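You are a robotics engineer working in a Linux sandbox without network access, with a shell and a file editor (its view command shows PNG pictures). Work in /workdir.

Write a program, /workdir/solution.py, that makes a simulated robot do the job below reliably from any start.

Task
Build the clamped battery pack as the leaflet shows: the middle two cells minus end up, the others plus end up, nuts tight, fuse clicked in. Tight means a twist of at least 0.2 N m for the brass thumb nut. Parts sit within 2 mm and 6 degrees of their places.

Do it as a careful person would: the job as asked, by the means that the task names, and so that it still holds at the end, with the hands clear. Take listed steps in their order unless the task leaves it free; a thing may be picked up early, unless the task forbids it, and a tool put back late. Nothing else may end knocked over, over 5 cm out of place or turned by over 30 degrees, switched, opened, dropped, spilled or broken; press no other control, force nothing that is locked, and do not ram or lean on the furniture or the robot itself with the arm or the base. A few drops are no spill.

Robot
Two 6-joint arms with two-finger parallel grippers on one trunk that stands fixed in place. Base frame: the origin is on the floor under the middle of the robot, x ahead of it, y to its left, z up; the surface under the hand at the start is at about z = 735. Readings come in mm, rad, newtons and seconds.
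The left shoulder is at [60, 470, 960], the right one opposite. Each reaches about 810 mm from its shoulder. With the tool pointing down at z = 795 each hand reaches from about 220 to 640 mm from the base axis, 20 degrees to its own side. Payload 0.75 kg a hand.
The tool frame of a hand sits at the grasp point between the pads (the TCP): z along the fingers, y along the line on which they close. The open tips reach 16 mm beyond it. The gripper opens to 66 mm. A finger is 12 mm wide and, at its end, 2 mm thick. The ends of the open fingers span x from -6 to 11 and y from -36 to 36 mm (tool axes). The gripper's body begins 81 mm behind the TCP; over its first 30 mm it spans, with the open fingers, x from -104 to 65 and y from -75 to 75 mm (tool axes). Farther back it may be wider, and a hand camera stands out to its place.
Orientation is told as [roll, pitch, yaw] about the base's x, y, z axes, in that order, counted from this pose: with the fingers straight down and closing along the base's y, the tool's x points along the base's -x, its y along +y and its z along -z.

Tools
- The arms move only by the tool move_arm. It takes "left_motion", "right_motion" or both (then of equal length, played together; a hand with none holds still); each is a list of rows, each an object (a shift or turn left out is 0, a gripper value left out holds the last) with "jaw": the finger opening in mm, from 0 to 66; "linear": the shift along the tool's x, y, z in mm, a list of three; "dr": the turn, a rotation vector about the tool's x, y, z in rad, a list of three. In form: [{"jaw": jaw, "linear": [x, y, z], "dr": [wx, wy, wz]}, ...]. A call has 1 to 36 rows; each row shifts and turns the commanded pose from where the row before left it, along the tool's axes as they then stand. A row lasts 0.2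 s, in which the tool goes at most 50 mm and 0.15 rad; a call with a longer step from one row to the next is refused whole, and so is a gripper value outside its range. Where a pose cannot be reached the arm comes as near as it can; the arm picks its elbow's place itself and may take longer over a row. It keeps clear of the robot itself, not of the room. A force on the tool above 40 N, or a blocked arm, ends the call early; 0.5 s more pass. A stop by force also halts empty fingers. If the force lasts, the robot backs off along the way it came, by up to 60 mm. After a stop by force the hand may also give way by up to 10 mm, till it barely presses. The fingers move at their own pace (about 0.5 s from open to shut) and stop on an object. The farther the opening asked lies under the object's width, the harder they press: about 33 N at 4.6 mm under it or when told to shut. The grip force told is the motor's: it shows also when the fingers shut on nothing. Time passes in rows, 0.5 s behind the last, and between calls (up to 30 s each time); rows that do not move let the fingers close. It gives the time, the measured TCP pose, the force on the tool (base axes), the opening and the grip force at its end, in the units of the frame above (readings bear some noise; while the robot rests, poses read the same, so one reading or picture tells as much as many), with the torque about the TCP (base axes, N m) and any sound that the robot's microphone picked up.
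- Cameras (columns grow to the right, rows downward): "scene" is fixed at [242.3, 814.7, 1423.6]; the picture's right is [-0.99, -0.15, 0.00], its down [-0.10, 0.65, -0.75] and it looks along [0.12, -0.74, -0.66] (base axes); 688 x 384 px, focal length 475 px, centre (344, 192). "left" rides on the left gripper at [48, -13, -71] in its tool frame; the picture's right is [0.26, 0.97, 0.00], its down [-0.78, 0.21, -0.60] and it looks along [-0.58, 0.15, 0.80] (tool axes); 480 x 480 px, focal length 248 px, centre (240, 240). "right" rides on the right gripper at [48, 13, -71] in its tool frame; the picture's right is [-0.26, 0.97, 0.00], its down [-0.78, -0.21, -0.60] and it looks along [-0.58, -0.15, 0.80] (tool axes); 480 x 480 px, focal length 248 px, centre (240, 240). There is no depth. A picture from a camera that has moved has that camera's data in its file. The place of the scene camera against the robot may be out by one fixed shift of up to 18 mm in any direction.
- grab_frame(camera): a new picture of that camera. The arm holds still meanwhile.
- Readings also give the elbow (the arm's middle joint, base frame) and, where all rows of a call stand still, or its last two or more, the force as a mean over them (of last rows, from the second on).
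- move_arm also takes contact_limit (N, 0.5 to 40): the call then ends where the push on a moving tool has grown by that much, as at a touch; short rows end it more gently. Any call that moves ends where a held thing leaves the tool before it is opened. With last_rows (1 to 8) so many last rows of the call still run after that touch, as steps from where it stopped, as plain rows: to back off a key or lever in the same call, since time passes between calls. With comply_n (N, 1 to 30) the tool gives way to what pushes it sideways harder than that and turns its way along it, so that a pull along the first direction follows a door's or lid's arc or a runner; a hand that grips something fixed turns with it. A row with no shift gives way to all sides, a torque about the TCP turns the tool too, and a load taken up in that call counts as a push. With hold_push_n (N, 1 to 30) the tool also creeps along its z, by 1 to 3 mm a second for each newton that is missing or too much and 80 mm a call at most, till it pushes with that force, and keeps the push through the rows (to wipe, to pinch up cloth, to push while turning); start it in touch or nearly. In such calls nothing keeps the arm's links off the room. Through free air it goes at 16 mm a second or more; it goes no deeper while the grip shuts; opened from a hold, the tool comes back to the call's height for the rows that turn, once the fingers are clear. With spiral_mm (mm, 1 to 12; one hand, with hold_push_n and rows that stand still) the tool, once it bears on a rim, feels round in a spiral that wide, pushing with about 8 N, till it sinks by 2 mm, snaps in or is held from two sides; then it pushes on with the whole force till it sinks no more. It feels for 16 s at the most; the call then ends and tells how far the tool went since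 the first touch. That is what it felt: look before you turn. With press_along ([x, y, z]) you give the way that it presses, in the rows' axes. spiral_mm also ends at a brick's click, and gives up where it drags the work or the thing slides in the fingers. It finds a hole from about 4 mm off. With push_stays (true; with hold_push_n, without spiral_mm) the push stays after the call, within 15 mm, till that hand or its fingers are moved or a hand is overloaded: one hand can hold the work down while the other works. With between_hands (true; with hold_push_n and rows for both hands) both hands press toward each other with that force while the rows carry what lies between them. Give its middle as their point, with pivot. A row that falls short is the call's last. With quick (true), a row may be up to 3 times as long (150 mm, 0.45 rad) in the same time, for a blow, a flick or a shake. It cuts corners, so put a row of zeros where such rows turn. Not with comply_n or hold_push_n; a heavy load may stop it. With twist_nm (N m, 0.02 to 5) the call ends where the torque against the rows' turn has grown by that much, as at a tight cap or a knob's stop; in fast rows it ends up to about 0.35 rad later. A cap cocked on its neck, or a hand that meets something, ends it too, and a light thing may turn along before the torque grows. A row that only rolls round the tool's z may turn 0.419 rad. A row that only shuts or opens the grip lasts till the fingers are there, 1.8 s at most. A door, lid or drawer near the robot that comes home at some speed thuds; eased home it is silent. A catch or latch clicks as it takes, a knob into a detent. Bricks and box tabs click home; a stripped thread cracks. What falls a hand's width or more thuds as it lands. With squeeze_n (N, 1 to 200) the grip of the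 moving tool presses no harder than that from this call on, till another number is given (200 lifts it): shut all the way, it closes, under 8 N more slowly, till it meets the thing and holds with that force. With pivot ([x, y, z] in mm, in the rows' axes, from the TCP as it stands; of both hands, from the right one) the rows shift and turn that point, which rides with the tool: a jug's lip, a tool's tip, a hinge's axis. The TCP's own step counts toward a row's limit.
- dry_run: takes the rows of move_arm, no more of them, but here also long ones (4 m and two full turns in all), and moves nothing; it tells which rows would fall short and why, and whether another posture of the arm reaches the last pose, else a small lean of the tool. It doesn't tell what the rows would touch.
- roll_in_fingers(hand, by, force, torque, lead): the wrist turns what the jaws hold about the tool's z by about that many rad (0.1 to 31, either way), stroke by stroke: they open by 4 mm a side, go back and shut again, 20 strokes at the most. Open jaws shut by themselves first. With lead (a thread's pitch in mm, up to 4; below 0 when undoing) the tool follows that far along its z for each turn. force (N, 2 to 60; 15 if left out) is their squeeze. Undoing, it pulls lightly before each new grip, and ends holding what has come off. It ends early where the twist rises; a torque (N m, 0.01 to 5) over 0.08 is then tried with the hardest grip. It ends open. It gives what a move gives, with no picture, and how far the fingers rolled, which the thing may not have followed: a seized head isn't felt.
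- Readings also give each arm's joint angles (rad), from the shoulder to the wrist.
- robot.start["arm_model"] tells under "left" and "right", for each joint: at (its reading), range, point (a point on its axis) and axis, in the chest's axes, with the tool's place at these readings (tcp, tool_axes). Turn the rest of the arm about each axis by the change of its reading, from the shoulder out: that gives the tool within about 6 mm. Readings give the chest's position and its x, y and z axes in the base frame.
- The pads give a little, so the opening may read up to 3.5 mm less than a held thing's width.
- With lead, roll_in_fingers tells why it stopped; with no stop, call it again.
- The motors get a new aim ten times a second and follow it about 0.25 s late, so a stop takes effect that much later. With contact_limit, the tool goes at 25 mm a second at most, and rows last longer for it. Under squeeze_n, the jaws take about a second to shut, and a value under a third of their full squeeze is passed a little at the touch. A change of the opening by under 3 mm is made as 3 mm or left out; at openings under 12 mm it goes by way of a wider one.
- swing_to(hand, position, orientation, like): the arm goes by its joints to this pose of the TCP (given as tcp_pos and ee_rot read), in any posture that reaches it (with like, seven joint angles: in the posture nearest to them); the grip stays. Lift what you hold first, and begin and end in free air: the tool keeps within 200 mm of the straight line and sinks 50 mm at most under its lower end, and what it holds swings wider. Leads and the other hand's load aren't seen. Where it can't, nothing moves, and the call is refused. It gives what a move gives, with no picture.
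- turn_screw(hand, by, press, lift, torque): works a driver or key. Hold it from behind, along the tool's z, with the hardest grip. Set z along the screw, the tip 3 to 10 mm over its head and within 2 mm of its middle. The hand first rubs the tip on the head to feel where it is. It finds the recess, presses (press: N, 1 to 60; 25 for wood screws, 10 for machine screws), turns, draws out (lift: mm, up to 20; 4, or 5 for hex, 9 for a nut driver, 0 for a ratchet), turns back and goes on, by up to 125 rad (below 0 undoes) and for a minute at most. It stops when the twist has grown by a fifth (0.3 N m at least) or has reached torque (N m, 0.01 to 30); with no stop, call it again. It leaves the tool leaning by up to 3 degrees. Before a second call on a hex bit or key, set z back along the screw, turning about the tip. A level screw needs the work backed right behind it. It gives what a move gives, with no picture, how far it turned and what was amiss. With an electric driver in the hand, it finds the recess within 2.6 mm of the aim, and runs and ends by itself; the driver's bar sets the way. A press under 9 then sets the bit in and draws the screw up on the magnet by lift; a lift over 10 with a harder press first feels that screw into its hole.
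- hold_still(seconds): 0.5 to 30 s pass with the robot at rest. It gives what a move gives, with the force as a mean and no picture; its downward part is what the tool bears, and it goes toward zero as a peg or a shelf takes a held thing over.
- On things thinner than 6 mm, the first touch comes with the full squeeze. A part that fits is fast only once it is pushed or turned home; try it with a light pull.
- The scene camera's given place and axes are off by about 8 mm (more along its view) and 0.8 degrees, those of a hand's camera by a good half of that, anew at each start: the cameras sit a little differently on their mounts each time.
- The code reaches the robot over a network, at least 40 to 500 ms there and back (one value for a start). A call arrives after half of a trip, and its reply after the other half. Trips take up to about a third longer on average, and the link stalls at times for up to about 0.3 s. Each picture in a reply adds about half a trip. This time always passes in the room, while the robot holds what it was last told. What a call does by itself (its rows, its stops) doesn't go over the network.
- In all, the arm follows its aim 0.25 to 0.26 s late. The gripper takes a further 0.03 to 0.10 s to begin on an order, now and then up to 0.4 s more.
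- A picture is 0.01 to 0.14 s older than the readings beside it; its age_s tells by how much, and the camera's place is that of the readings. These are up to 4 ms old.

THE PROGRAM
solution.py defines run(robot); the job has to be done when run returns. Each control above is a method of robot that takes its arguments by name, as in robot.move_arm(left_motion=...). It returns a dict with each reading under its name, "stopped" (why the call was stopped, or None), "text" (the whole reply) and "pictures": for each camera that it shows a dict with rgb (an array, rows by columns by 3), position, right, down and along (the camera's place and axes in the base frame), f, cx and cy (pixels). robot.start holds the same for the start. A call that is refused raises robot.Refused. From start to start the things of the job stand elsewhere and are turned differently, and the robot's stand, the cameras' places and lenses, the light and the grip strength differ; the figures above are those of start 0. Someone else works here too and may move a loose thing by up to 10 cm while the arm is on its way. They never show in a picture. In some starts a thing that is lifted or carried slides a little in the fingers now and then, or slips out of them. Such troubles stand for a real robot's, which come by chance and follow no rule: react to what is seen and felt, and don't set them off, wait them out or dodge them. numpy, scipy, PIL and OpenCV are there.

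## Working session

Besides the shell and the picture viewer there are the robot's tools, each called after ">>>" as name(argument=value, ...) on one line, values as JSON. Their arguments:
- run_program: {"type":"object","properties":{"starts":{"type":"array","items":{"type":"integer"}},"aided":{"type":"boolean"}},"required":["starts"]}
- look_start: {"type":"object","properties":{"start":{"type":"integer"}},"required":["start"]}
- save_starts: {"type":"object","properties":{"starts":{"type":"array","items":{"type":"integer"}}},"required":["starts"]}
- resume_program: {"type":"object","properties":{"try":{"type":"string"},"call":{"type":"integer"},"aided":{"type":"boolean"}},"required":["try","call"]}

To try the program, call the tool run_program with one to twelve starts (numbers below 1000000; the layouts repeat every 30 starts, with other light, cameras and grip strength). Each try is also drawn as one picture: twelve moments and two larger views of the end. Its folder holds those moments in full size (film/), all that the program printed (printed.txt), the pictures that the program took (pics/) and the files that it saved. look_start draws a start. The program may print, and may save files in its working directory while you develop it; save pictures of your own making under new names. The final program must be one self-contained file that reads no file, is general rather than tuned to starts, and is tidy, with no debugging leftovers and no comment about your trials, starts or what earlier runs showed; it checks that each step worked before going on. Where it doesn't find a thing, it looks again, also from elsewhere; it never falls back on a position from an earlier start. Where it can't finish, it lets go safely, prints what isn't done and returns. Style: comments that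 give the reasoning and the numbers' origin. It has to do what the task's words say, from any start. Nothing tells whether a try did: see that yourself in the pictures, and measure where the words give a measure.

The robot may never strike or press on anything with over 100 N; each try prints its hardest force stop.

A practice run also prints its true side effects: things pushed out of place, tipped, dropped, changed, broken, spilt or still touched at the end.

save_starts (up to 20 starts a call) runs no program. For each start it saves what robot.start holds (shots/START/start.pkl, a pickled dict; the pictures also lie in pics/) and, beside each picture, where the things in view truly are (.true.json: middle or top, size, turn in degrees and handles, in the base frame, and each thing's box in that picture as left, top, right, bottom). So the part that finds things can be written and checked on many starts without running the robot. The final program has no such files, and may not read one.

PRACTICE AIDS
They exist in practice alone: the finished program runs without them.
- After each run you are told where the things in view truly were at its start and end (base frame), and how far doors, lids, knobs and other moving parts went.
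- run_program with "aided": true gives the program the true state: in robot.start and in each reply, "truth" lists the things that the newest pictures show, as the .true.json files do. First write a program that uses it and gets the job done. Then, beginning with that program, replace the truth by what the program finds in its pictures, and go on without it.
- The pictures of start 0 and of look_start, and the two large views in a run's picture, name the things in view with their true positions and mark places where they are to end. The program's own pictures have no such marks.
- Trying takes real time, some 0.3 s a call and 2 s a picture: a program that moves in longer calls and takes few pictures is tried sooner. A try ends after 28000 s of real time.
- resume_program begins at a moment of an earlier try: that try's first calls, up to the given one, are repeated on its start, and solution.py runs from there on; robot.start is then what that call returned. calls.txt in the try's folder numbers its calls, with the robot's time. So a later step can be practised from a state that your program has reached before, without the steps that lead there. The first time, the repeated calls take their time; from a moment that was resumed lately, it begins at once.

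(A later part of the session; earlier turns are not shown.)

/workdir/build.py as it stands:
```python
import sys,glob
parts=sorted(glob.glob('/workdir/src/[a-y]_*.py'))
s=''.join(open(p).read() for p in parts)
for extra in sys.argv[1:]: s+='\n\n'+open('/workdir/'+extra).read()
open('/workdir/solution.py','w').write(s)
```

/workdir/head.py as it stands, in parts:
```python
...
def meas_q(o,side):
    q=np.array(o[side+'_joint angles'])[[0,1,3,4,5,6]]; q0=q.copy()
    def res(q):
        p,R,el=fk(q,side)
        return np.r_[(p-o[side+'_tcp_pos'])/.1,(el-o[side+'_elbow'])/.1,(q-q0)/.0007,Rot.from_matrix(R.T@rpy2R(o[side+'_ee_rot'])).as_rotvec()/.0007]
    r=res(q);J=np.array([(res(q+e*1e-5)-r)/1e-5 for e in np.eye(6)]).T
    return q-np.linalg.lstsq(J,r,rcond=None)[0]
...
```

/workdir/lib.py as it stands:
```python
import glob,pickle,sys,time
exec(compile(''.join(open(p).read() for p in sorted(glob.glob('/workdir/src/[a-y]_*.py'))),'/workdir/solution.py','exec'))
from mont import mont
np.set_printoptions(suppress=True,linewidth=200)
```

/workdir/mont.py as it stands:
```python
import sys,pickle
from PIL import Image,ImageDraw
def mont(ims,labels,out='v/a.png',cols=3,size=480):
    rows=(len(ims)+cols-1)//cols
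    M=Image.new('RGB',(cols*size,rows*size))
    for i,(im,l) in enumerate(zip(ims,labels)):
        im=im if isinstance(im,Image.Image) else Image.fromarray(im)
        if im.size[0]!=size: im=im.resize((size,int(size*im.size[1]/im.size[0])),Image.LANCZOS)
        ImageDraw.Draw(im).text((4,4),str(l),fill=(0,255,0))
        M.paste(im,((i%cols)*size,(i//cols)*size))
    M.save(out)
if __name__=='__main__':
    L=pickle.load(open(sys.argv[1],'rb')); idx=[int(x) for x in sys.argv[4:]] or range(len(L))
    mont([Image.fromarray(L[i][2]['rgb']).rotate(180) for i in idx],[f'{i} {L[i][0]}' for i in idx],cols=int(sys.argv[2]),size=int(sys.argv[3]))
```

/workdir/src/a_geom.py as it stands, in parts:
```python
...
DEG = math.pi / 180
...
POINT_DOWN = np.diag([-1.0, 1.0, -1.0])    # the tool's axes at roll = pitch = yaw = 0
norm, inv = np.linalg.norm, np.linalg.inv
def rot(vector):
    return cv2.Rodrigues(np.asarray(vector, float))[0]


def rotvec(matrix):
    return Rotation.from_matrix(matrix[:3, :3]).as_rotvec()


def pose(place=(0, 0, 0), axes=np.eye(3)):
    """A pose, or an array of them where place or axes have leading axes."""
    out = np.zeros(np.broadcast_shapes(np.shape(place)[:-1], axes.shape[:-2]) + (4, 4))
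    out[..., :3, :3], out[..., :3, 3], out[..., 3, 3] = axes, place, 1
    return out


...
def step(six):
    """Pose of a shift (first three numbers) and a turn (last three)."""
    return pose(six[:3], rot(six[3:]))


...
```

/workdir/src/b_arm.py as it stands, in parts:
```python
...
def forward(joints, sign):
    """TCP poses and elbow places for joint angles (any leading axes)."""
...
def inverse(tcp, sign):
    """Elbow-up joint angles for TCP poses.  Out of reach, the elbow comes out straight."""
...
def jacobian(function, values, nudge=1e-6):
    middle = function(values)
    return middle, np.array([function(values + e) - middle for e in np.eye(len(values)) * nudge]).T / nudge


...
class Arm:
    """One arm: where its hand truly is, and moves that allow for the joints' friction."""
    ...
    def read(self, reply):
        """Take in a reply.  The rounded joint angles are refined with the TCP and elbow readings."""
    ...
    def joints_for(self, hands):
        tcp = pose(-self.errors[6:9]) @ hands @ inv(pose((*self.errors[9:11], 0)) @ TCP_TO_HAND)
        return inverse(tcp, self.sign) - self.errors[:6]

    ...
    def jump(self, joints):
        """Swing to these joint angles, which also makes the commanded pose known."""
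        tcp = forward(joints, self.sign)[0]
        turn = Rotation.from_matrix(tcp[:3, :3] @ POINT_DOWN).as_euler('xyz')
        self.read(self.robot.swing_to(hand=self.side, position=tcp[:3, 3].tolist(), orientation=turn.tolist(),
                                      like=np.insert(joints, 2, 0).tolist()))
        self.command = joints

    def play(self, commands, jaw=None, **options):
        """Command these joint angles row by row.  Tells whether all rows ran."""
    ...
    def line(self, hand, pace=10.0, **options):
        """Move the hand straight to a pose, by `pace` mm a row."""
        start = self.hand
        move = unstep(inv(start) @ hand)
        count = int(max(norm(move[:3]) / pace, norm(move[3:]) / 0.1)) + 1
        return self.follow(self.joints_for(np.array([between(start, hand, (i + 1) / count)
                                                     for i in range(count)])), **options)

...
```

>>> run_program(starts=[12,13])

```text
start 12: the program ran to its end; ended at 621 s after 450 calls; force stops 0; side effects: none; picture: runs/011_start12/film.png
truly, at the start (base frame, mm): pack base middle [279.0, 22.0, 786.0], turned -88.0 degrees; narrow copper plate middle [322.0, 309.0, 749.0], turned -97.0 degrees; wide copper plate middle [316.0, 259.0, 749.0], turned -97.0 degrees; wide copper plate middle [308.0, 192.0, 749.0], turned -97.0 degrees; narrow copper plate middle [301.0, 138.0, 749.0], turned -97.0 degrees; lower cell frame middle [428.0, 199.0, 741.0], turned -80.0 degrees; pack cell middle [430.0, -78.0, 771.0], turned -117.0 degrees; pack cell middle [449.0, -135.0, 771.0], turned -117.0 degrees; pack cell middle [393.0, -153.0, 771.0], turned -117.0 degrees; pack cell middle [468.0, -97.0, 771.0], turned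 -117.0 degrees; pack cell middle [412.0, -116.0, 771.0], turned -117.0 degrees; pack cell middle [430.0, -172.0, 771.0], turned -117.0 degrees; spacer sleeve middle [448.0, -7.0, 758.0], turned 10.0 degrees; spacer sleeve middle [337.0, -77.0, 758.0], turned -15.0 degrees; upper cell frame middle [556.0, 226.0, 740.0], turned -106.0 degrees; terminal plate middle [494.0, 66.0, 744.0], turned -2.0 degrees
truly, at the end (base frame, mm): pack base middle [279.0, 22.0, 786.0], turned -88.0 degrees; narrow copper plate middle [322.0, 309.0, 749.0], turned -97.0 degrees; wide copper plate middle [316.0, 259.0, 749.0], turned -97.0 degrees; wide copper plate middle [308.0, 192.0, 749.0], turned -97.0 degrees; narrow copper plate middle [301.0, 138.0, 749.0], turned -97.0 degrees; lower cell frame middle [428.0, 199.0, 741.0], turned -80.0 degrees; pack cell middle [430.0, -78.0, 771.0], turned -117.0 degrees; pack cell middle [449.0, -135.0, 771.0], turned -117.0 degrees; pack cell middle [393.0, -153.0, 771.0], turned -117.0 degrees; pack cell middle [468.0, -97.0, 771.0], turned -117.0 degrees; pack cell middle [412.0, -116.0, 771.0], turned -117.0 degrees; pack cell middle [430.0, -172.0, 771.0], turned -117.0 degrees; spacer sleeve middle [448.0, -7.0, 758.0], turned 10.0 degrees; spacer sleeve middle [337.0, -77.0, 758.0], turned -15.0 degrees; upper cell frame middle [556.0, 226.0, 740.0], turned -106.0 degrees; terminal plate middle [494.0, 66.0, 744.0], turned -2.0 degrees

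start 13: the program ran to its end; ended at 541 s after 450 calls; force stops 0; side effects: none; picture: runs/011_start13/film.png
truly, at the start (base frame, mm): pack base middle [278.0, -37.0, 786.0], turned 96.0 degrees; narrow copper plate middle [347.0, 436.0, 749.0], turned -102.0 degrees; wide copper plate middle [337.0, 387.0, 749.0], turned -102.0 degrees; wide copper plate middle [323.0, 320.0, 749.0], turned -102.0 degrees; narrow copper plate middle [312.0, 267.0, 749.0], turned -102.0 degrees; lower cell frame middle [323.0, 134.0, 741.0], turned 161.0 degrees; pack cell middle [365.0, -10.0, 771.0], turned -80.0 degrees; pack cell middle [414.0, -43.0, 771.0], turned -80.0 degrees; pack cell middle [380.0, -92.0, 771.0], turned -80.0 degrees; pack cell middle [407.0, -2.0, 771.0], turned -80.0 degrees; pack cell middle [373.0, -51.0, 771.0], turned -80.0 degrees; pack cell middle [422.0, -85.0, 771.0], turned -80.0 degrees; spacer sleeve middle [610.0, 367.0, 758.0], turned 153.0 degrees; spacer sleeve middle [430.0, 125.0, 758.0], turned 33.0 degrees; upper cell frame middle [466.0, 408.0, 740.0], turned -94.0 degrees; terminal plate middle [524.0, 184.0, 744.0], turned 51.0 degrees
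truly, at the end (base frame, mm): pack base middle [278.0, -37.0, 786.0], turned 96.0 degrees; narrow copper plate middle [347.0, 436.0, 749.0], turned -102.0 degrees; wide copper plate middle [337.0, 387.0, 749.0], turned -102.0 degrees; wide copper plate middle [323.0, 320.0, 749.0], turned -102.0 degrees; narrow copper plate middle [312.0, 267.0, 749.0], turned -102.0 degrees; lower cell frame middle [323.0, 134.0, 741.0], turned 161.0 degrees; pack cell middle [365.0, -10.0, 771.0], turned -80.0 degrees; pack cell middle [414.0, -43.0, 771.0], turned -80.0 degrees; pack cell middle [380.0, -92.0, 771.0], turned -80.0 degrees; pack cell middle [407.0, -2.0, 771.0], turned -80.0 degrees; pack cell middle [373.0, -51.0, 771.0], turned -80.0 degrees; pack cell middle [422.0, -85.0, 771.0], turned -80.0 degrees; spacer sleeve middle [610.0, 367.0, 758.0], turned 153.0 degrees; spacer sleeve middle [430.0, 125.0, 758.0], turned 33.0 degrees; upper cell frame middle [466.0, 408.0, 740.0], turned -94.0 degrees; terminal plate middle [524.0, 184.0, 744.0], turned 51.0 degrees
```

```bash
cd /workdir; cat > plot.py <<'E'
import numpy as np,cv2
def scatter(sets,title,xr,yr,size=450):
    im=np.full((size,size,3),255,'u1'); f=lambda x,y:(int((x-xr[0])/(xr[1]-xr[0])*size),int(size-(y-yr[0])/(yr[1]-yr[0])*size))
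    for x in np.linspace(*xr,7): cv2.line(im,f(x,yr[0]),f(x,yr[1]),(220,220,220)); cv2.putText(im,'%.3g'%x,(f(x,0)[0],size-4),0,.35,(0,0,0))
    for y in np.linspace(*yr,7): cv2.line(im,f(xr[0],y),f(xr[1],y),(220,220,220)); cv2.putText(im,'%.3g'%y,(0,f(0,y)[1]),0,.35,(0,0,0))
    for S,c in zip(sets,[(255,0,0),(0,0,255),(0,160,0),(200,120,0)]):
        for x,y in S: cv2.circle(im,f(x,y),2,c,-1)
    cv2.putText(im,title,(60,14),0,.5,(0,0,0)); return im
E
cat > m10.py <<'E'
from lib import *
from plot import scatter
D=sum([pickle.load(open(f'runs/011_start{st}/log.pkl','rb')) for st in(12,13)],[]); ims=[]
for j,R in((0,12),(4,24),(2,30),(3,18)):
    ims.append(scatter([[(d[2][j]*1e3,d[3][j]*1e3) for d in D if d[0]==t and d[2][j]] for t in('pulse0','pulse1')],f'joint {j}',(-R,R),(-R*.75,R*.75),600))
mont(ims,['']*4,cols=2,size=600)
for t in('relax','dip'):
    E=np.array([d[3] for d in D if d[0]==t])*1e3; print(t,E.mean(0).round(2),E.std(0).round(2))
for j in(4,2):
    E=np.array([d[3] for d in D if d[0][0]=='p' and d[2][j]])*1e3; print(j,E.mean(0).round(2),E.std(0).round(2))
E
python3 m10.py
```

```text
relax [-0.34  0.63  0.41  0.61 -0.15 -0.83] [1.   0.79 2.61 1.49 2.88 1.76]
dip [-0.41 11.7  -0.21  0.02 -1.57 -0.37] [0.78 2.88 1.45 0.89 2.46 1.05]
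4 [-1.04 -0.12 -0.64  0.14 -0.92 -1.75] [2.67 0.49 2.11 1.79 5.78 2.77]
2 [-0.48 -0.12 -0.4   0.23 -0.76 -1.22] [1.02 0.43 5.96 3.47 2.36 2.21]
```

View /workdir/v/a.png

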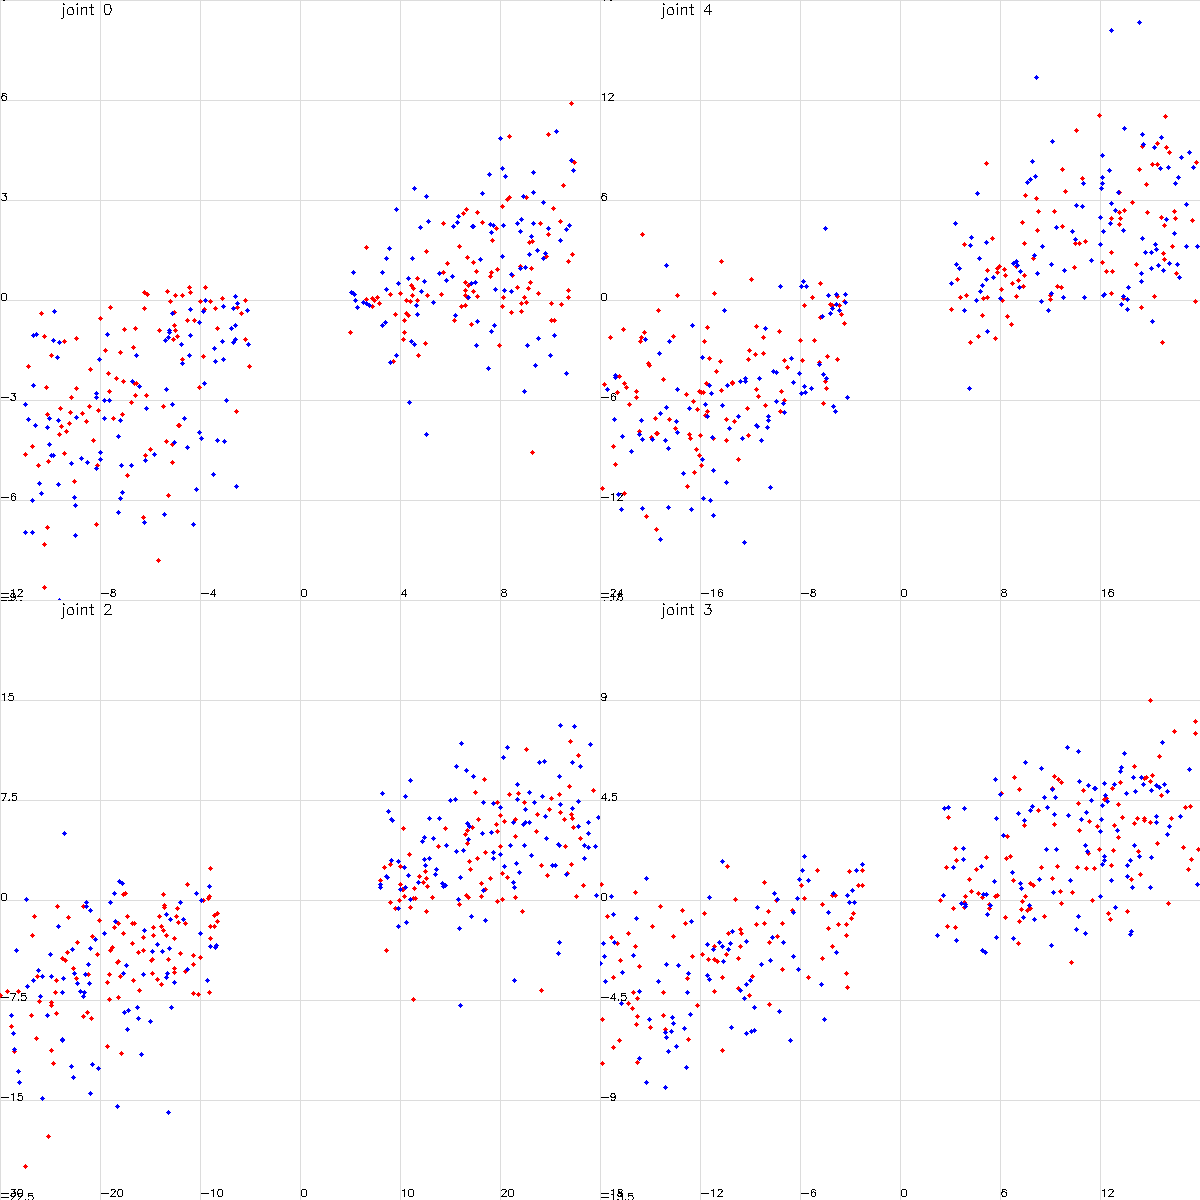

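```bash
cd /workdir; cat > m11.py <<'E'
from lib import *
for st in(12,13):
    D=pickle.load(open(f'runs/011_start{st}/log.pkl','rb'))
    for b in range(8):
        B=D[b*54:(b+1)*54]; print(st,b,B[0][1].round(2),'relax',(B[0][3]*1e3).round(1),'unpulsed mean',np.round([np.mean([d[3][j] for d in B[1:49] if not d[2][j]])*1e3 for j in range(6)],1),'sd',np.round([np.std([d[3][j] for d in B[1:49] if not d[2][j]])*1e3 for j in range(6)],1))
for d in D[1:14]: print((d[2]*1e3).round(1),(d[3]*1e3).round(1))
E
python3 m11.py; sed -n 60,63p runs/011_start12/calls.txt | cut -c1-600; ls runs/011_start12
```

```text
12 0 [ 0.75  0.69  1.11 -0.    1.34  0.85] relax [ 0.1  0.2 -1.2  0.1  0.5  0. ] unpulsed mean [ 0.  -0.1 -1.6  0.1 -0.6  0. ] sd [0.4 0.4 3.  0.8 2.2 1.1]
12 1 [ 0.88  0.64  1.2  -0.    1.3  -0.94] relax [-0.3  0.5  0.6  1.3 -0.2 -2.3] unpulsed mean [-0.2 -0.2 -1.1 -0.  -0.4 -1.2] sd [0.5 0.4 1.8 0.8 2.3 1.4]
12 2 [ 0.87  0.62  1.25  0.    1.28 -0.43] relax [-0.6  0.5 -2.8  2.2  3.6 -1.6] unpulsed mean [-0.4 -0.1 -0.4 -0.5 -1.1 -1.8] sd [0.7 0.3 1.  1.4 1.8 2. ]
12 3 [ 0.82  0.62  1.26 -0.    1.   -0.  ] relax [0.1 0.1 1.1 0.2 3.6 0.5] unpulsed mean [-0.4 -0.  -2.   0.4  1.7 -2.2] sd [0.7 0.4 3.1 2.1 2.4 2.2]
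12 4 [ 0.71  0.42  1.6  -0.    0.86 -0.  ] relax [ 0.   0.9 -0.1  0.   4.   0. ] unpulsed mean [-0.8 -0.  -1.1  1.4  0.4 -4.2] sd [1.  0.6 1.5 2.  2.5 3.2]
12 5 [ 0.72  0.8   0.92 -0.    1.42 -0.76] relax [-0.8  0.3  2.  -0.3 -1.4 -1.4] unpulsed mean [-0.7 -0.  -2.4 -0.2  0.7 -1.5] sd [0.8 0.6 4.8 0.9 3.7 1.6]
12 6 [ 0.66  0.41  1.6  -0.    1.13 -1.45] relax [-3.5  0.9 -5.1 -0.1  4.1 -4.2] unpulsed mean [-2.5 -0.1 -0.8 -1.1 -1.4 -3.4] sd [1.  0.6 1.1 1.5 1.8 2.6]
12 7 [ 0.9   0.6   1.3   0.    0.99 -0.01] relax [-1.1 -0.5  7.9  0.2 -5.5 -3.6] unpulsed mean [-2.1 -0.1 -0.3 -0.5 -0.3 -3.5] sd [1.1 0.6 1.4 2.2 1.9 2.5]
13 0 [ 0.79  0.56  1.35  0.    1.24 -0.23] relax [ 0.2  0.2  0.7 -0.5  1.8 -0.3] unpulsed mean [ 0.  -0.2  0.1 -0.2 -1.1  0.5] sd [0.3 0.4 1.7 0.9 1.4 1.4]
13 1 [ 0.85  0.39  1.63 -0.    1.12  0.99] relax [-0.2  0.4  0.7  0.6 -1.7  1.8] unpulsed mean [-0.1 -0.2  0.2  0.3 -2.2  0.2] sd [0.7 0.4 0.8 2.  1.4 2.5]
13 2 [ 0.61  0.42  1.59 -0.    1.14  1.11] relax [-0.3  1.6  0.9  4.6 -3.9 -0.1] unpulsed mean [ 0.2 -0.2 -0.2  1.2 -1.6 -0.8] sd [0.8 0.5 0.8 1.5 1.7 2.2]
13 3 [0.93 0.72 1.06 0.   1.36 0.44] relax [-0.2  1.2 -0.3  2.  -1.5 -0.3] unpulsed mean [-0.1 -0.2  0.8  0.5 -1.5 -0.5] sd [0.6 0.4 1.3 2.  1.5 1.7]
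13 4 [ 0.88  0.64  1.2  -0.    1.3  -1.04] relax [ 0.1  0.   2.  -1.4 -3.8  0.2] unpulsed mean [-0.  -0.1 -0.5 -0.5 -0.9  0.1] sd [0.3 0.4 1.3 1.7 2.6 1.4]
13 5 [0.66 0.63 1.22 0.   1.29 0.31] relax [ 0.   0.2  0.7  1.3 -1.6 -1.2] unpulsed mean [-0.1 -0.1 -0.1  0.4 -1.9 -1.2] sd [0.4 0.5 1.  1.8 2.  1.9]
13 6 [0.95 0.38 1.65 0.   1.11 0.41] relax [-0.6  0.5  0.6  1.5 -1.1 -3.1] unpulsed mean [-0.3 -0.1 -0.2  0.6 -1.9 -1.6] sd [0.5 0.4 0.8 1.5 1.7 2.3]
13 7 [ 0.86  0.5   1.47  0.    0.92 -0.  ] relax [ 1.6  3.  -1.3 -1.8  0.6  2.3] unpulsed mean [-0.2 -0.1 -0.6  0.3 -0.1 -2.6] sd [0.6 0.3 0.9 2.5 1.7 2.5]
[  7.9   0.    0.    0.  -13.8   0. ] [ 2.2  0.1  0.1  1.  -7.2 -0.1]
[ 8.1  0.   0.   0.  23.8  0. ] [ 3.9 -0.2 -0.4 -0.5  3.2  0.1]
[  0.    0.  -16.7  -4.7   0.    0. ] [ 0.2  0.  -6.  -0.2 -0.3  0.2]
[  0.    0.  -19.5 -10.3   0.    0. ] [ 0.1 -0.4 -2.5 -2.2 -2.8  0.4]
[ -4.2   0.    0.    0.  -14.3   0. ] [-0.6  0.   0.3  0.5 -5.4 -0.4]
[ -6.2   0.    0.    0.  -16.6   0. ] [-3.3 -0.5 -1.3  1.  -1.5 -1.8]
[  0.    0.  -14.9  -9.7   0.    0. ] [ 0.2  0.6 -4.5 -4.  -2.1  2.3]
[ 0.  0. 26. 13.  0.  0.] [-0.2 -0.6  4.1  3.1  1.6  0.9]
[-9.9  0.   0.   0.   8.4  0. ] [-1.7  0.2 -3.9 -3.3  1.8  3.7]
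[ -5.3   0.    0.    0.  -13.    0. ] [-1.1 -0.   0.1 -0.  -7.   0.5]
[  0.    0.   28.1 -12.2   0.    0. ] [ 0.5 -0.3  4.6 -4.7 -0.9  2.1]
[  0.    0.  -28.5  -7.7   0.    0. ] [  0.2   0.  -11.2  -1.7   1.3   4.4]
[ 5.9  0.   0.   0.  17.6  0. ] [ 1.1 -0.1  1.6  0.7  5.3 -0.6]
60 88.0 s move_arm
61 89.0 s move_arm
62 90.3 s move_arm
63 91.7 s move_arm
calls.txt
film
film.png
log.pkl
pics
printed.txt
solution.py
```

```bash
cd /workdir; cat > m12.py <<'E'
from lib import *
from head import meas_q
from plot import scatter
ims=[]
for st in(20,):
  D=pickle.load(open(f'runs/009_start{st}/log.pkl','rb'))
  for side,sg in(('right',-1),):
    R=[]
    for d in D:
        if d['side']==side and d['tag'] in('big','tiny','near'):
            q=meas_q(d['o'],side); c=inverse(pose(*d['cmd']),sg); T=forward(q,sg)[0]
            J=jacobian(lambda q:np.r_[forward(q,sg)[0][:3,3]/1000,rotvec(forward(q,sg)[0]@inv(T))],q)[1]
            R.append(np.r_[(q-c)*1e3,J.T@np.r_[d['o'][side+'_ft_force'],d['o'][side+'_wrist_torque']]])
    R=np.array(R)
    for j in range(6):
        k=np.polyfit(R[:,j],R[:,6+j],1); print(j,k,(R[:,6+j]-np.polyval(k,R[:,j])).std())
        n=len(R)//3; ims.append(scatter([R[i*n:(i+1)*n,[j,6+j]] for i in range(3)],f'j{j}',(R[:,j].min()-1,R[:,j].max()+1),(R[:,6+j].min(),R[:,6+j].max()),500))
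mont(ims,['']*6,cols=3,size=500)
print(D[30]['o']['text'])
E
python3 m12.py
```

```text
0 [0.02951787 0.0645651 ] 0.31782395085908066
1 [0.00396612 0.31454692] 1.376695015489611
2 [ 0.126729   -0.92650066] 2.035252618999836
3 [ 0.01386761 -0.00598146] 0.12078197451092923
4 [-0.1754612   0.09115322] 1.4927932099642303
5 [0.00375292 0.0018634 ] 0.031014285536815518
t: 74.5
left_tcp_pos: [299.0, 350.2, 992.2]
left_ee_rot: [0.014, 0.021, -0.003]
left_ft_force: [2.1, -1.3, -2.1]
left_wrist_torque: [-0.03, -0.07, -0.01]
left_gripper_width: 66.0
left_grasp_force: 0.1
left_joint angles: [0.468, -0.257, 0.0, 2.073, -0.003, 1.349, 0.463]
left_elbow: [44.2, 478.2, 1265.1]
right_tcp_pos: [397.8, -212.9, 933.5]
right_ee_rot: [-0.043, -0.035, 1.014]
right_ft_force: [3.9, 3.4, -1.0]
right_wrist_torque: [0.0, 0.03, -0.05]
right_gripper_width: 66.0
right_grasp_force: 0.1
right_joint angles: [0.665, 0.253, 0.0, 1.667, -0.031, 1.175, -0.339]
right_elbow: [165.2, -388.1, 1235.0]
right joints allow a turn about the tool's z of: [3.316, -2.618]
chest position: [-0.1, 0.1, 959.9]
chest axes: [[1.0, 0.0, 0.0], [0.0, 1.0, 0.0], [0.0, 0.0, 1.0]]
```

View /workdir/v/a.png

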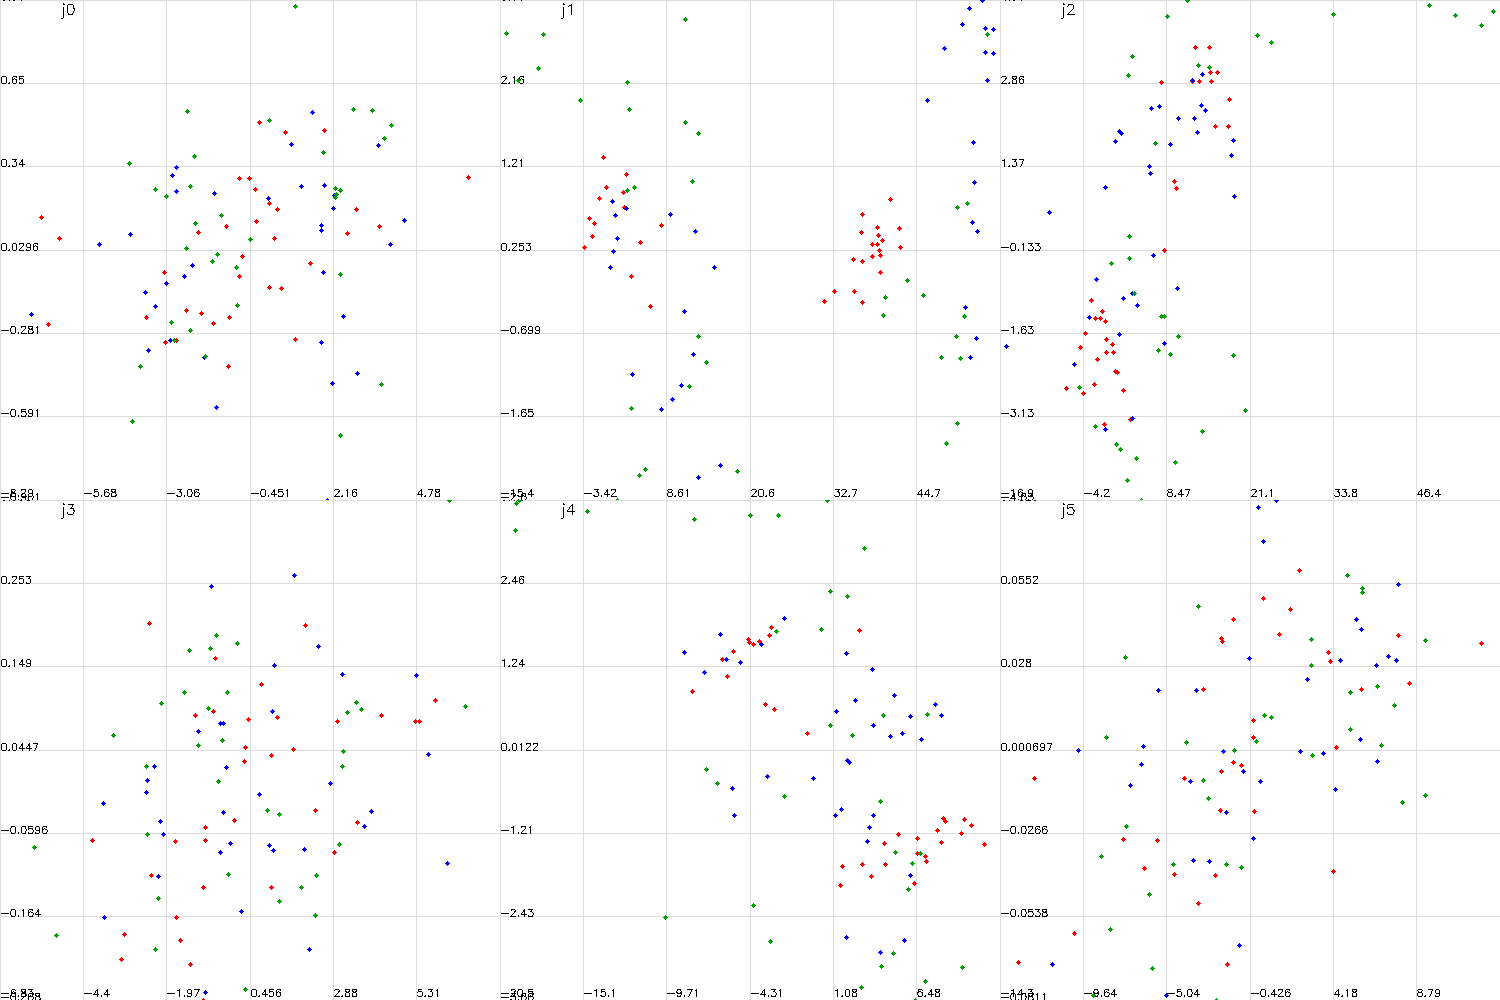

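```bash
cd /workdir; cat > p_round.py <<'E'
def aim(x,y,z,yaw,tilt): return pose((x,y,z),rot(Z*yaw*DEG)@rot(-Y*tilt*DEG)@POINT_DOWN)
def run(robot):
    np.set_printoptions(suppress=True,linewidth=200)
    a=Arm(robot,'right'); b=Arm(robot,'left'); b.jump(b.joints_for(aim(300,400,980,0,-10)))
    q0=a.joints_for(aim(400,-130,900,45,0))
    def mv(rows): a.read(robot.move_arm(right_motion=rows))
    def mid():
        out=[]
        for s in(1,-1,1,-1):
            a.command=q0; a.play([q0+s*np.array([20,60,-30,20,20,20])*1e-3*k for k in(.5,1,.5,0)]); out.append(a.joints-q0)
        return (np.mean(out,0)*1e3).round(1)
    def test(name,rows,n):
        a.jump(q0); m0=mid()
        for i in range(n): mv(rows)
        print(name,m0,mid())
    test('dr 4e-4 x36 (14.4)',[{'dr':[0,0,4e-4]}]*36,1)
    test('dr 4e-5 x216 (8.6)',[{'dr':[0,0,4e-5]}]*36,6)
    test('lin .04 x108 (4.3mm=9)',[{'linear':[0,.04,0]}]*36,3)
    test('zero calls',[{'linear':[0,0,0]}],40)
    M=step(np.array([20,10,5,.03,.05,.1])); f=lambda M:{'linear':M[:3,3].tolist(),'dr':rotvec(M).tolist()}
    test('out and back',[f(M),f(inv(M))]*18,2)
    M=step(np.array([3,2,1,.003,.015,.01]))
    test('small out and back',[f(M),f(inv(M))],60)
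    a.jump(q0); mid()
    for s in(1,-1):
        for i in range(30):
            q=a.joints; a.play([a.command+s*np.array([.4,0,0,0,0,.8])*1e-3]); print(((a.command-q0)*1e3).round(1)[[0,5]],((a.joints-q0)*1e3).round(1))
E
python3 build.py p_round.py
```

```text
(no output)
```

>>> run_program(starts=[12])

```text
start 12: the program ran to its end; ended at 377 s after 232 calls; force stops 0; side effects: none; picture: runs/012_start12/film.png
truly, at the start (base frame, mm): pack base middle [279.0, 22.0, 786.0], turned -88.0 degrees; narrow copper plate middle [322.0, 309.0, 749.0], turned -97.0 degrees; wide copper plate middle [316.0, 259.0, 749.0], turned -97.0 degrees; wide copper plate middle [308.0, 192.0, 749.0], turned -97.0 degrees; narrow copper plate middle [301.0, 138.0, 749.0], turned -97.0 degrees; lower cell frame middle [428.0, 199.0, 741.0], turned -80.0 degrees; pack cell middle [430.0, -78.0, 771.0], turned -117.0 degrees; pack cell middle [449.0, -135.0, 771.0], turned -117.0 degrees; pack cell middle [393.0, -153.0, 771.0], turned -117.0 degrees; pack cell middle [468.0, -97.0, 771.0], turned -117.0 degrees; pack cell middle [412.0, -116.0, 771.0], turned -117.0 degrees; pack cell middle [430.0, -172.0, 771.0], turned -117.0 degrees; spacer sleeve middle [448.0, -7.0, 758.0], turned 10.0 degrees; spacer sleeve middle [337.0, -77.0, 758.0], turned -15.0 degrees; upper cell frame middle [556.0, 226.0, 740.0], turned -106.0 degrees; terminal plate middle [494.0, 66.0, 744.0], turned -2.0 degrees
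truly, at the end (base frame, mm): pack base middle [279.0, 22.0, 786.0], turned -88.0 degrees; narrow copper plate middle [322.0, 309.0, 749.0], turned -97.0 degrees; wide copper plate middle [316.0, 259.0, 749.0], turned -97.0 degrees; wide copper plate middle [308.0, 192.0, 749.0], turned -97.0 degrees; narrow copper plate middle [301.0, 138.0, 749.0], turned -97.0 degrees; lower cell frame middle [428.0, 199.0, 741.0], turned -80.0 degrees; pack cell middle [430.0, -78.0, 771.0], turned -117.0 degrees; pack cell middle [449.0, -135.0, 771.0], turned -117.0 degrees; pack cell middle [393.0, -153.0, 771.0], turned -117.0 degrees; pack cell middle [468.0, -97.0, 771.0], turned -117.0 degrees; pack cell middle [412.0, -116.0, 771.0], turned -117.0 degrees; pack cell middle [430.0, -172.0, 771.0], turned -117.0 degrees; spacer sleeve middle [448.0, -7.0, 758.0], turned 10.0 degrees; spacer sleeve middle [337.0, -77.0, 758.0], turned -15.0 degrees; upper cell frame middle [556.0, 226.0, 740.0], turned -106.0 degrees; terminal plate middle [494.0, 66.0, 744.0], turned -2.0 degrees
 11.5  0.1 -0.6 -7.4]
[1.2 2.4] [-1.5  5.5 10.  -0.5  0.1 -7. ]
[1.6 3.2] [-1.2  6.6  8.4 -0.7  0.2 -6.8]
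[2. 4.] [-1.2  7.   7.3 -0.4  0.2 -5.9]
[2.4 4.8] [-1.1  7.3  6.9 -0.6  0.1 -6.8]
[2.8 5.6] [-0.9  7.4  6.7 -0.5 -0.1 -6.7]
[3.2 6.4] [0.  7.3 7.2 0.3 0.2 4.2]
[3.6 7.2] [ 1.3  7.5  7.5  0.5 -0.1  5.8]
[4. 8.] [ 1.3  7.5  7.8  0.5 -0.1  5.8]
[4.4 8.8] [ 2.9  8.5  6.8 -0.3  0.3  7.7]
[4.8 9.6] [ 3.   8.6  6.8 -0.2  0.   7.7]
[ 5.2 10.4] [ 3.2  8.7  7.  -0.  -0.8  7.8]
[ 5.6 11.2] [ 3.3  8.9  7.4  0.  -1.   7.8]
[ 6. 12.] [ 3.3  9.   7.7  0.  -1.   7.8]
[ 6.4 12.8] [ 3.5  9.3  7.6 -0.1 -0.7  7. ]
[ 6.8 13.6] [ 4.6  9.1  7.5  0.2 -1.2  9.4]
[ 7.2 14.4] [ 4.6  9.2  7.4  0.3 -1.3  9.5]
[ 7.6 15.2] [ 4.7  9.2  7.3  0.4 -1.4  9.5]
[ 8. 16.] [ 4.8  9.4  7.3  0.5 -1.7  9.6]
[ 8.4 16.8] [ 5.6  9.5  7.9  0.6 -1.9 10.4]
[ 8.8 17.6] [ 5.7  9.8  8.   0.8 -1.7 10.5]
[ 9.2 18.4] [ 5.8  9.8  8.3  0.8 -1.7 10.5]
[ 9.6 19.2] [ 6.1  9.9  8.5  0.7 -1.8  9.6]
[10. 20.] [ 6.9 10.9  7.6 -0.3 -1.3 10.2]
[10.4 20.8] [ 8.7 10.7  8.1 -0.6 -2.1 13.1]
[10.8 21.6] [ 8.8 10.8  8.4 -0.5 -2.2 13.2]
[11.2 22.4] [ 9.2 10.8  8.2 -1.4 -2.3 21.5]
[11.6 23.2] [ 9.3 10.9  8.1 -1.4 -2.4 21.5]
[12. 24.] [10.6 10.5  8.3 -1.1 -1.7 23.1]
[11.6 23.2] [10.7 10.6  8.5 -1.1 -1.7 23.2]
[11.2 22.4] [10.9 10.6  8.5 -0.9 -1.5 23.2]
[10.8 21.6] [10.9 11.4  7.6 -0.9 -0.9 23.2]
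[10.4 20.8] [10.9 11.5  7.5 -0.8 -1.  23.3]
[10. 20.] [10.9 11.5  7.3 -0.8 -1.2 23.3]
[ 9.6 19.2] [11.1 11.6  6.8 -1.7 -1.2 23.5]
[ 9.2 18.4] [11.2 11.8  6.5 -1.7 -1.2 23.5]
[ 8.8 17.6] [11.1 11.9  6.4 -1.7 -1.2 23.5]
[ 8.4 16.8] [11.  11.8  6.2 -1.8 -1.2 23.4]
[ 8. 16.] [10.8 11.9  6.1 -2.  -1.2 16.4]
[ 7.6 15.2] [10.7 12.1  6.2 -2.  -0.7 16.3]
[ 7.2 14.4] [10.7 12.1  6.2 -2.  -0.7 16.3]
[ 6.8 13.6] [10.6 12.1  6.5 -2.1 -0.7 16.3]
[ 6.4 12.8] [ 9.8 13.   5.7 -1.3 -0.2 15.8]
[ 6. 12.] [ 8.7 13.2  5.7 -1.4 -0.5 14.2]
[ 5.6 11.2] [ 8.5 13.3  5.8 -1.5 -0.7 14.1]
[ 5.2 10.4] [ 8.4 13.3  5.7 -1.6 -0.8 14.1]
[4.8 9.6] [ 8.2 13.3  5.7 -1.7 -0.8 14. ]
[4.4 8.8] [ 8.2 13.3  6.  -1.7 -0.7 14. ]
[4. 8.] [ 8.  13.5  6.1 -1.5 -0.2 12.9]
[3.6 7.2] [ 7.7 13.6  6.5 -1.4 -0.5 12.7]
[3.2 6.4] [ 7.6 13.6  6.4 -1.4 -0.5 12.7]
[2.8 5.6] [ 6.  13.7  6.2 -2.1 -0.1 11. ]
[2.4 4.8] [ 5.9 13.7  6.  -2.2 -0.2 10.9]
[2. 4.] [ 5.7 13.7  6.1 -2.3 -0.2 10.9]
[1.6 3.2] [ 5.6 13.8  5.9 -2.4 -0.3 10.8]
[1.2 2.4] [ 5.5 14.   5.2 -2.5  0.2 10.8]
[0.8 1.6] [ 5.4 14.   5.4 -2.5  0.1 10.8]
[0.4 0.8] [ 4.5 14.7  4.5 -1.6  0.5 10.2]
[ 0. -0.] [ 4.5 14.8  4.6 -1.6  0.3 10.2]
```

```bash
cd /workdir; head -26 runs/012_start12/printed.txt
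```

```text
dr 4e-4 x36 (14.4) [-1.  25.2  4.3 -0.3  2.3  1. ] [-0.1 24.5  5.4 -1.5  3.  10.7]
dr 4e-5 x216 (8.6) [-1.1 23.4  6.5  1.3  1.8 -0.5] [-0.8 21.8  9.2 -1.9 -0.5  0.5]
lin .04 x108 (4.3mm=9) [ 0.6 24.2  7.4 -1.2 -0.7  1.6] [ 0.  24.5  5.3 -2.   2.9 -2.3]
zero calls [ 1.4 24.9  6.5 -2.2  1.2 -0.3] [-0.3 24.7  5.1  0.3  2.8 -3.3]
out and back [ 0.3 25.1  4.3 -1.3  2.4  1. ] [ 1.6 18.8 19.  -1.  -6.7  2.3]
small out and back [ 1.5 24.6  2.9 -3.3  4.4  2.4] [-4.3 25.1 11.1 -0.  -3.6 -3.9]
[0.4 0.8] [-2.4  3.5 13.  -0.1  0.1 -7.5]
[0.8 1.6] [-2.2  4.9 11.5  0.1 -0.6 -7.4]
[1.2 2.4] [-1.5  5.5 10.  -0.5  0.1 -7. ]
[1.6 3.2] [-1.2  6.6  8.4 -0.7  0.2 -6.8]
[2. 4.] [-1.2  7.   7.3 -0.4  0.2 -5.9]
[2.4 4.8] [-1.1  7.3  6.9 -0.6  0.1 -6.8]
[2.8 5.6] [-0.9  7.4  6.7 -0.5 -0.1 -6.7]
[3.2 6.4] [0.  7.3 7.2 0.3 0.2 4.2]
[3.6 7.2] [ 1.3  7.5  7.5  0.5 -0.1  5.8]
[4. 8.] [ 1.3  7.5  7.8  0.5 -0.1  5.8]
[4.4 8.8] [ 2.9  8.5  6.8 -0.3  0.3  7.7]
[4.8 9.6] [ 3.   8.6  6.8 -0.2  0.   7.7]
[ 5.2 10.4] [ 3.2  8.7  7.  -0.  -0.8  7.8]
[ 5.6 11.2] [ 3.3  8.9  7.4  0.  -1.   7.8]
[ 6. 12.] [ 3.3  9.   7.7  0.  -1.   7.8]
[ 6.4 12.8] [ 3.5  9.3  7.6 -0.1 -0.7  7. ]
[ 6.8 13.6] [ 4.6  9.1  7.5  0.2 -1.2  9.4]
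[ 7.2 14.4] [ 4.6  9.2  7.4  0.3 -1.3  9.5]
[ 7.6 15.2] [ 4.7  9.2  7.3  0.4 -1.4  9.5]
[ 8. 16.] [ 4.8  9.4  7.3  0.5 -1.7  9.6]
```

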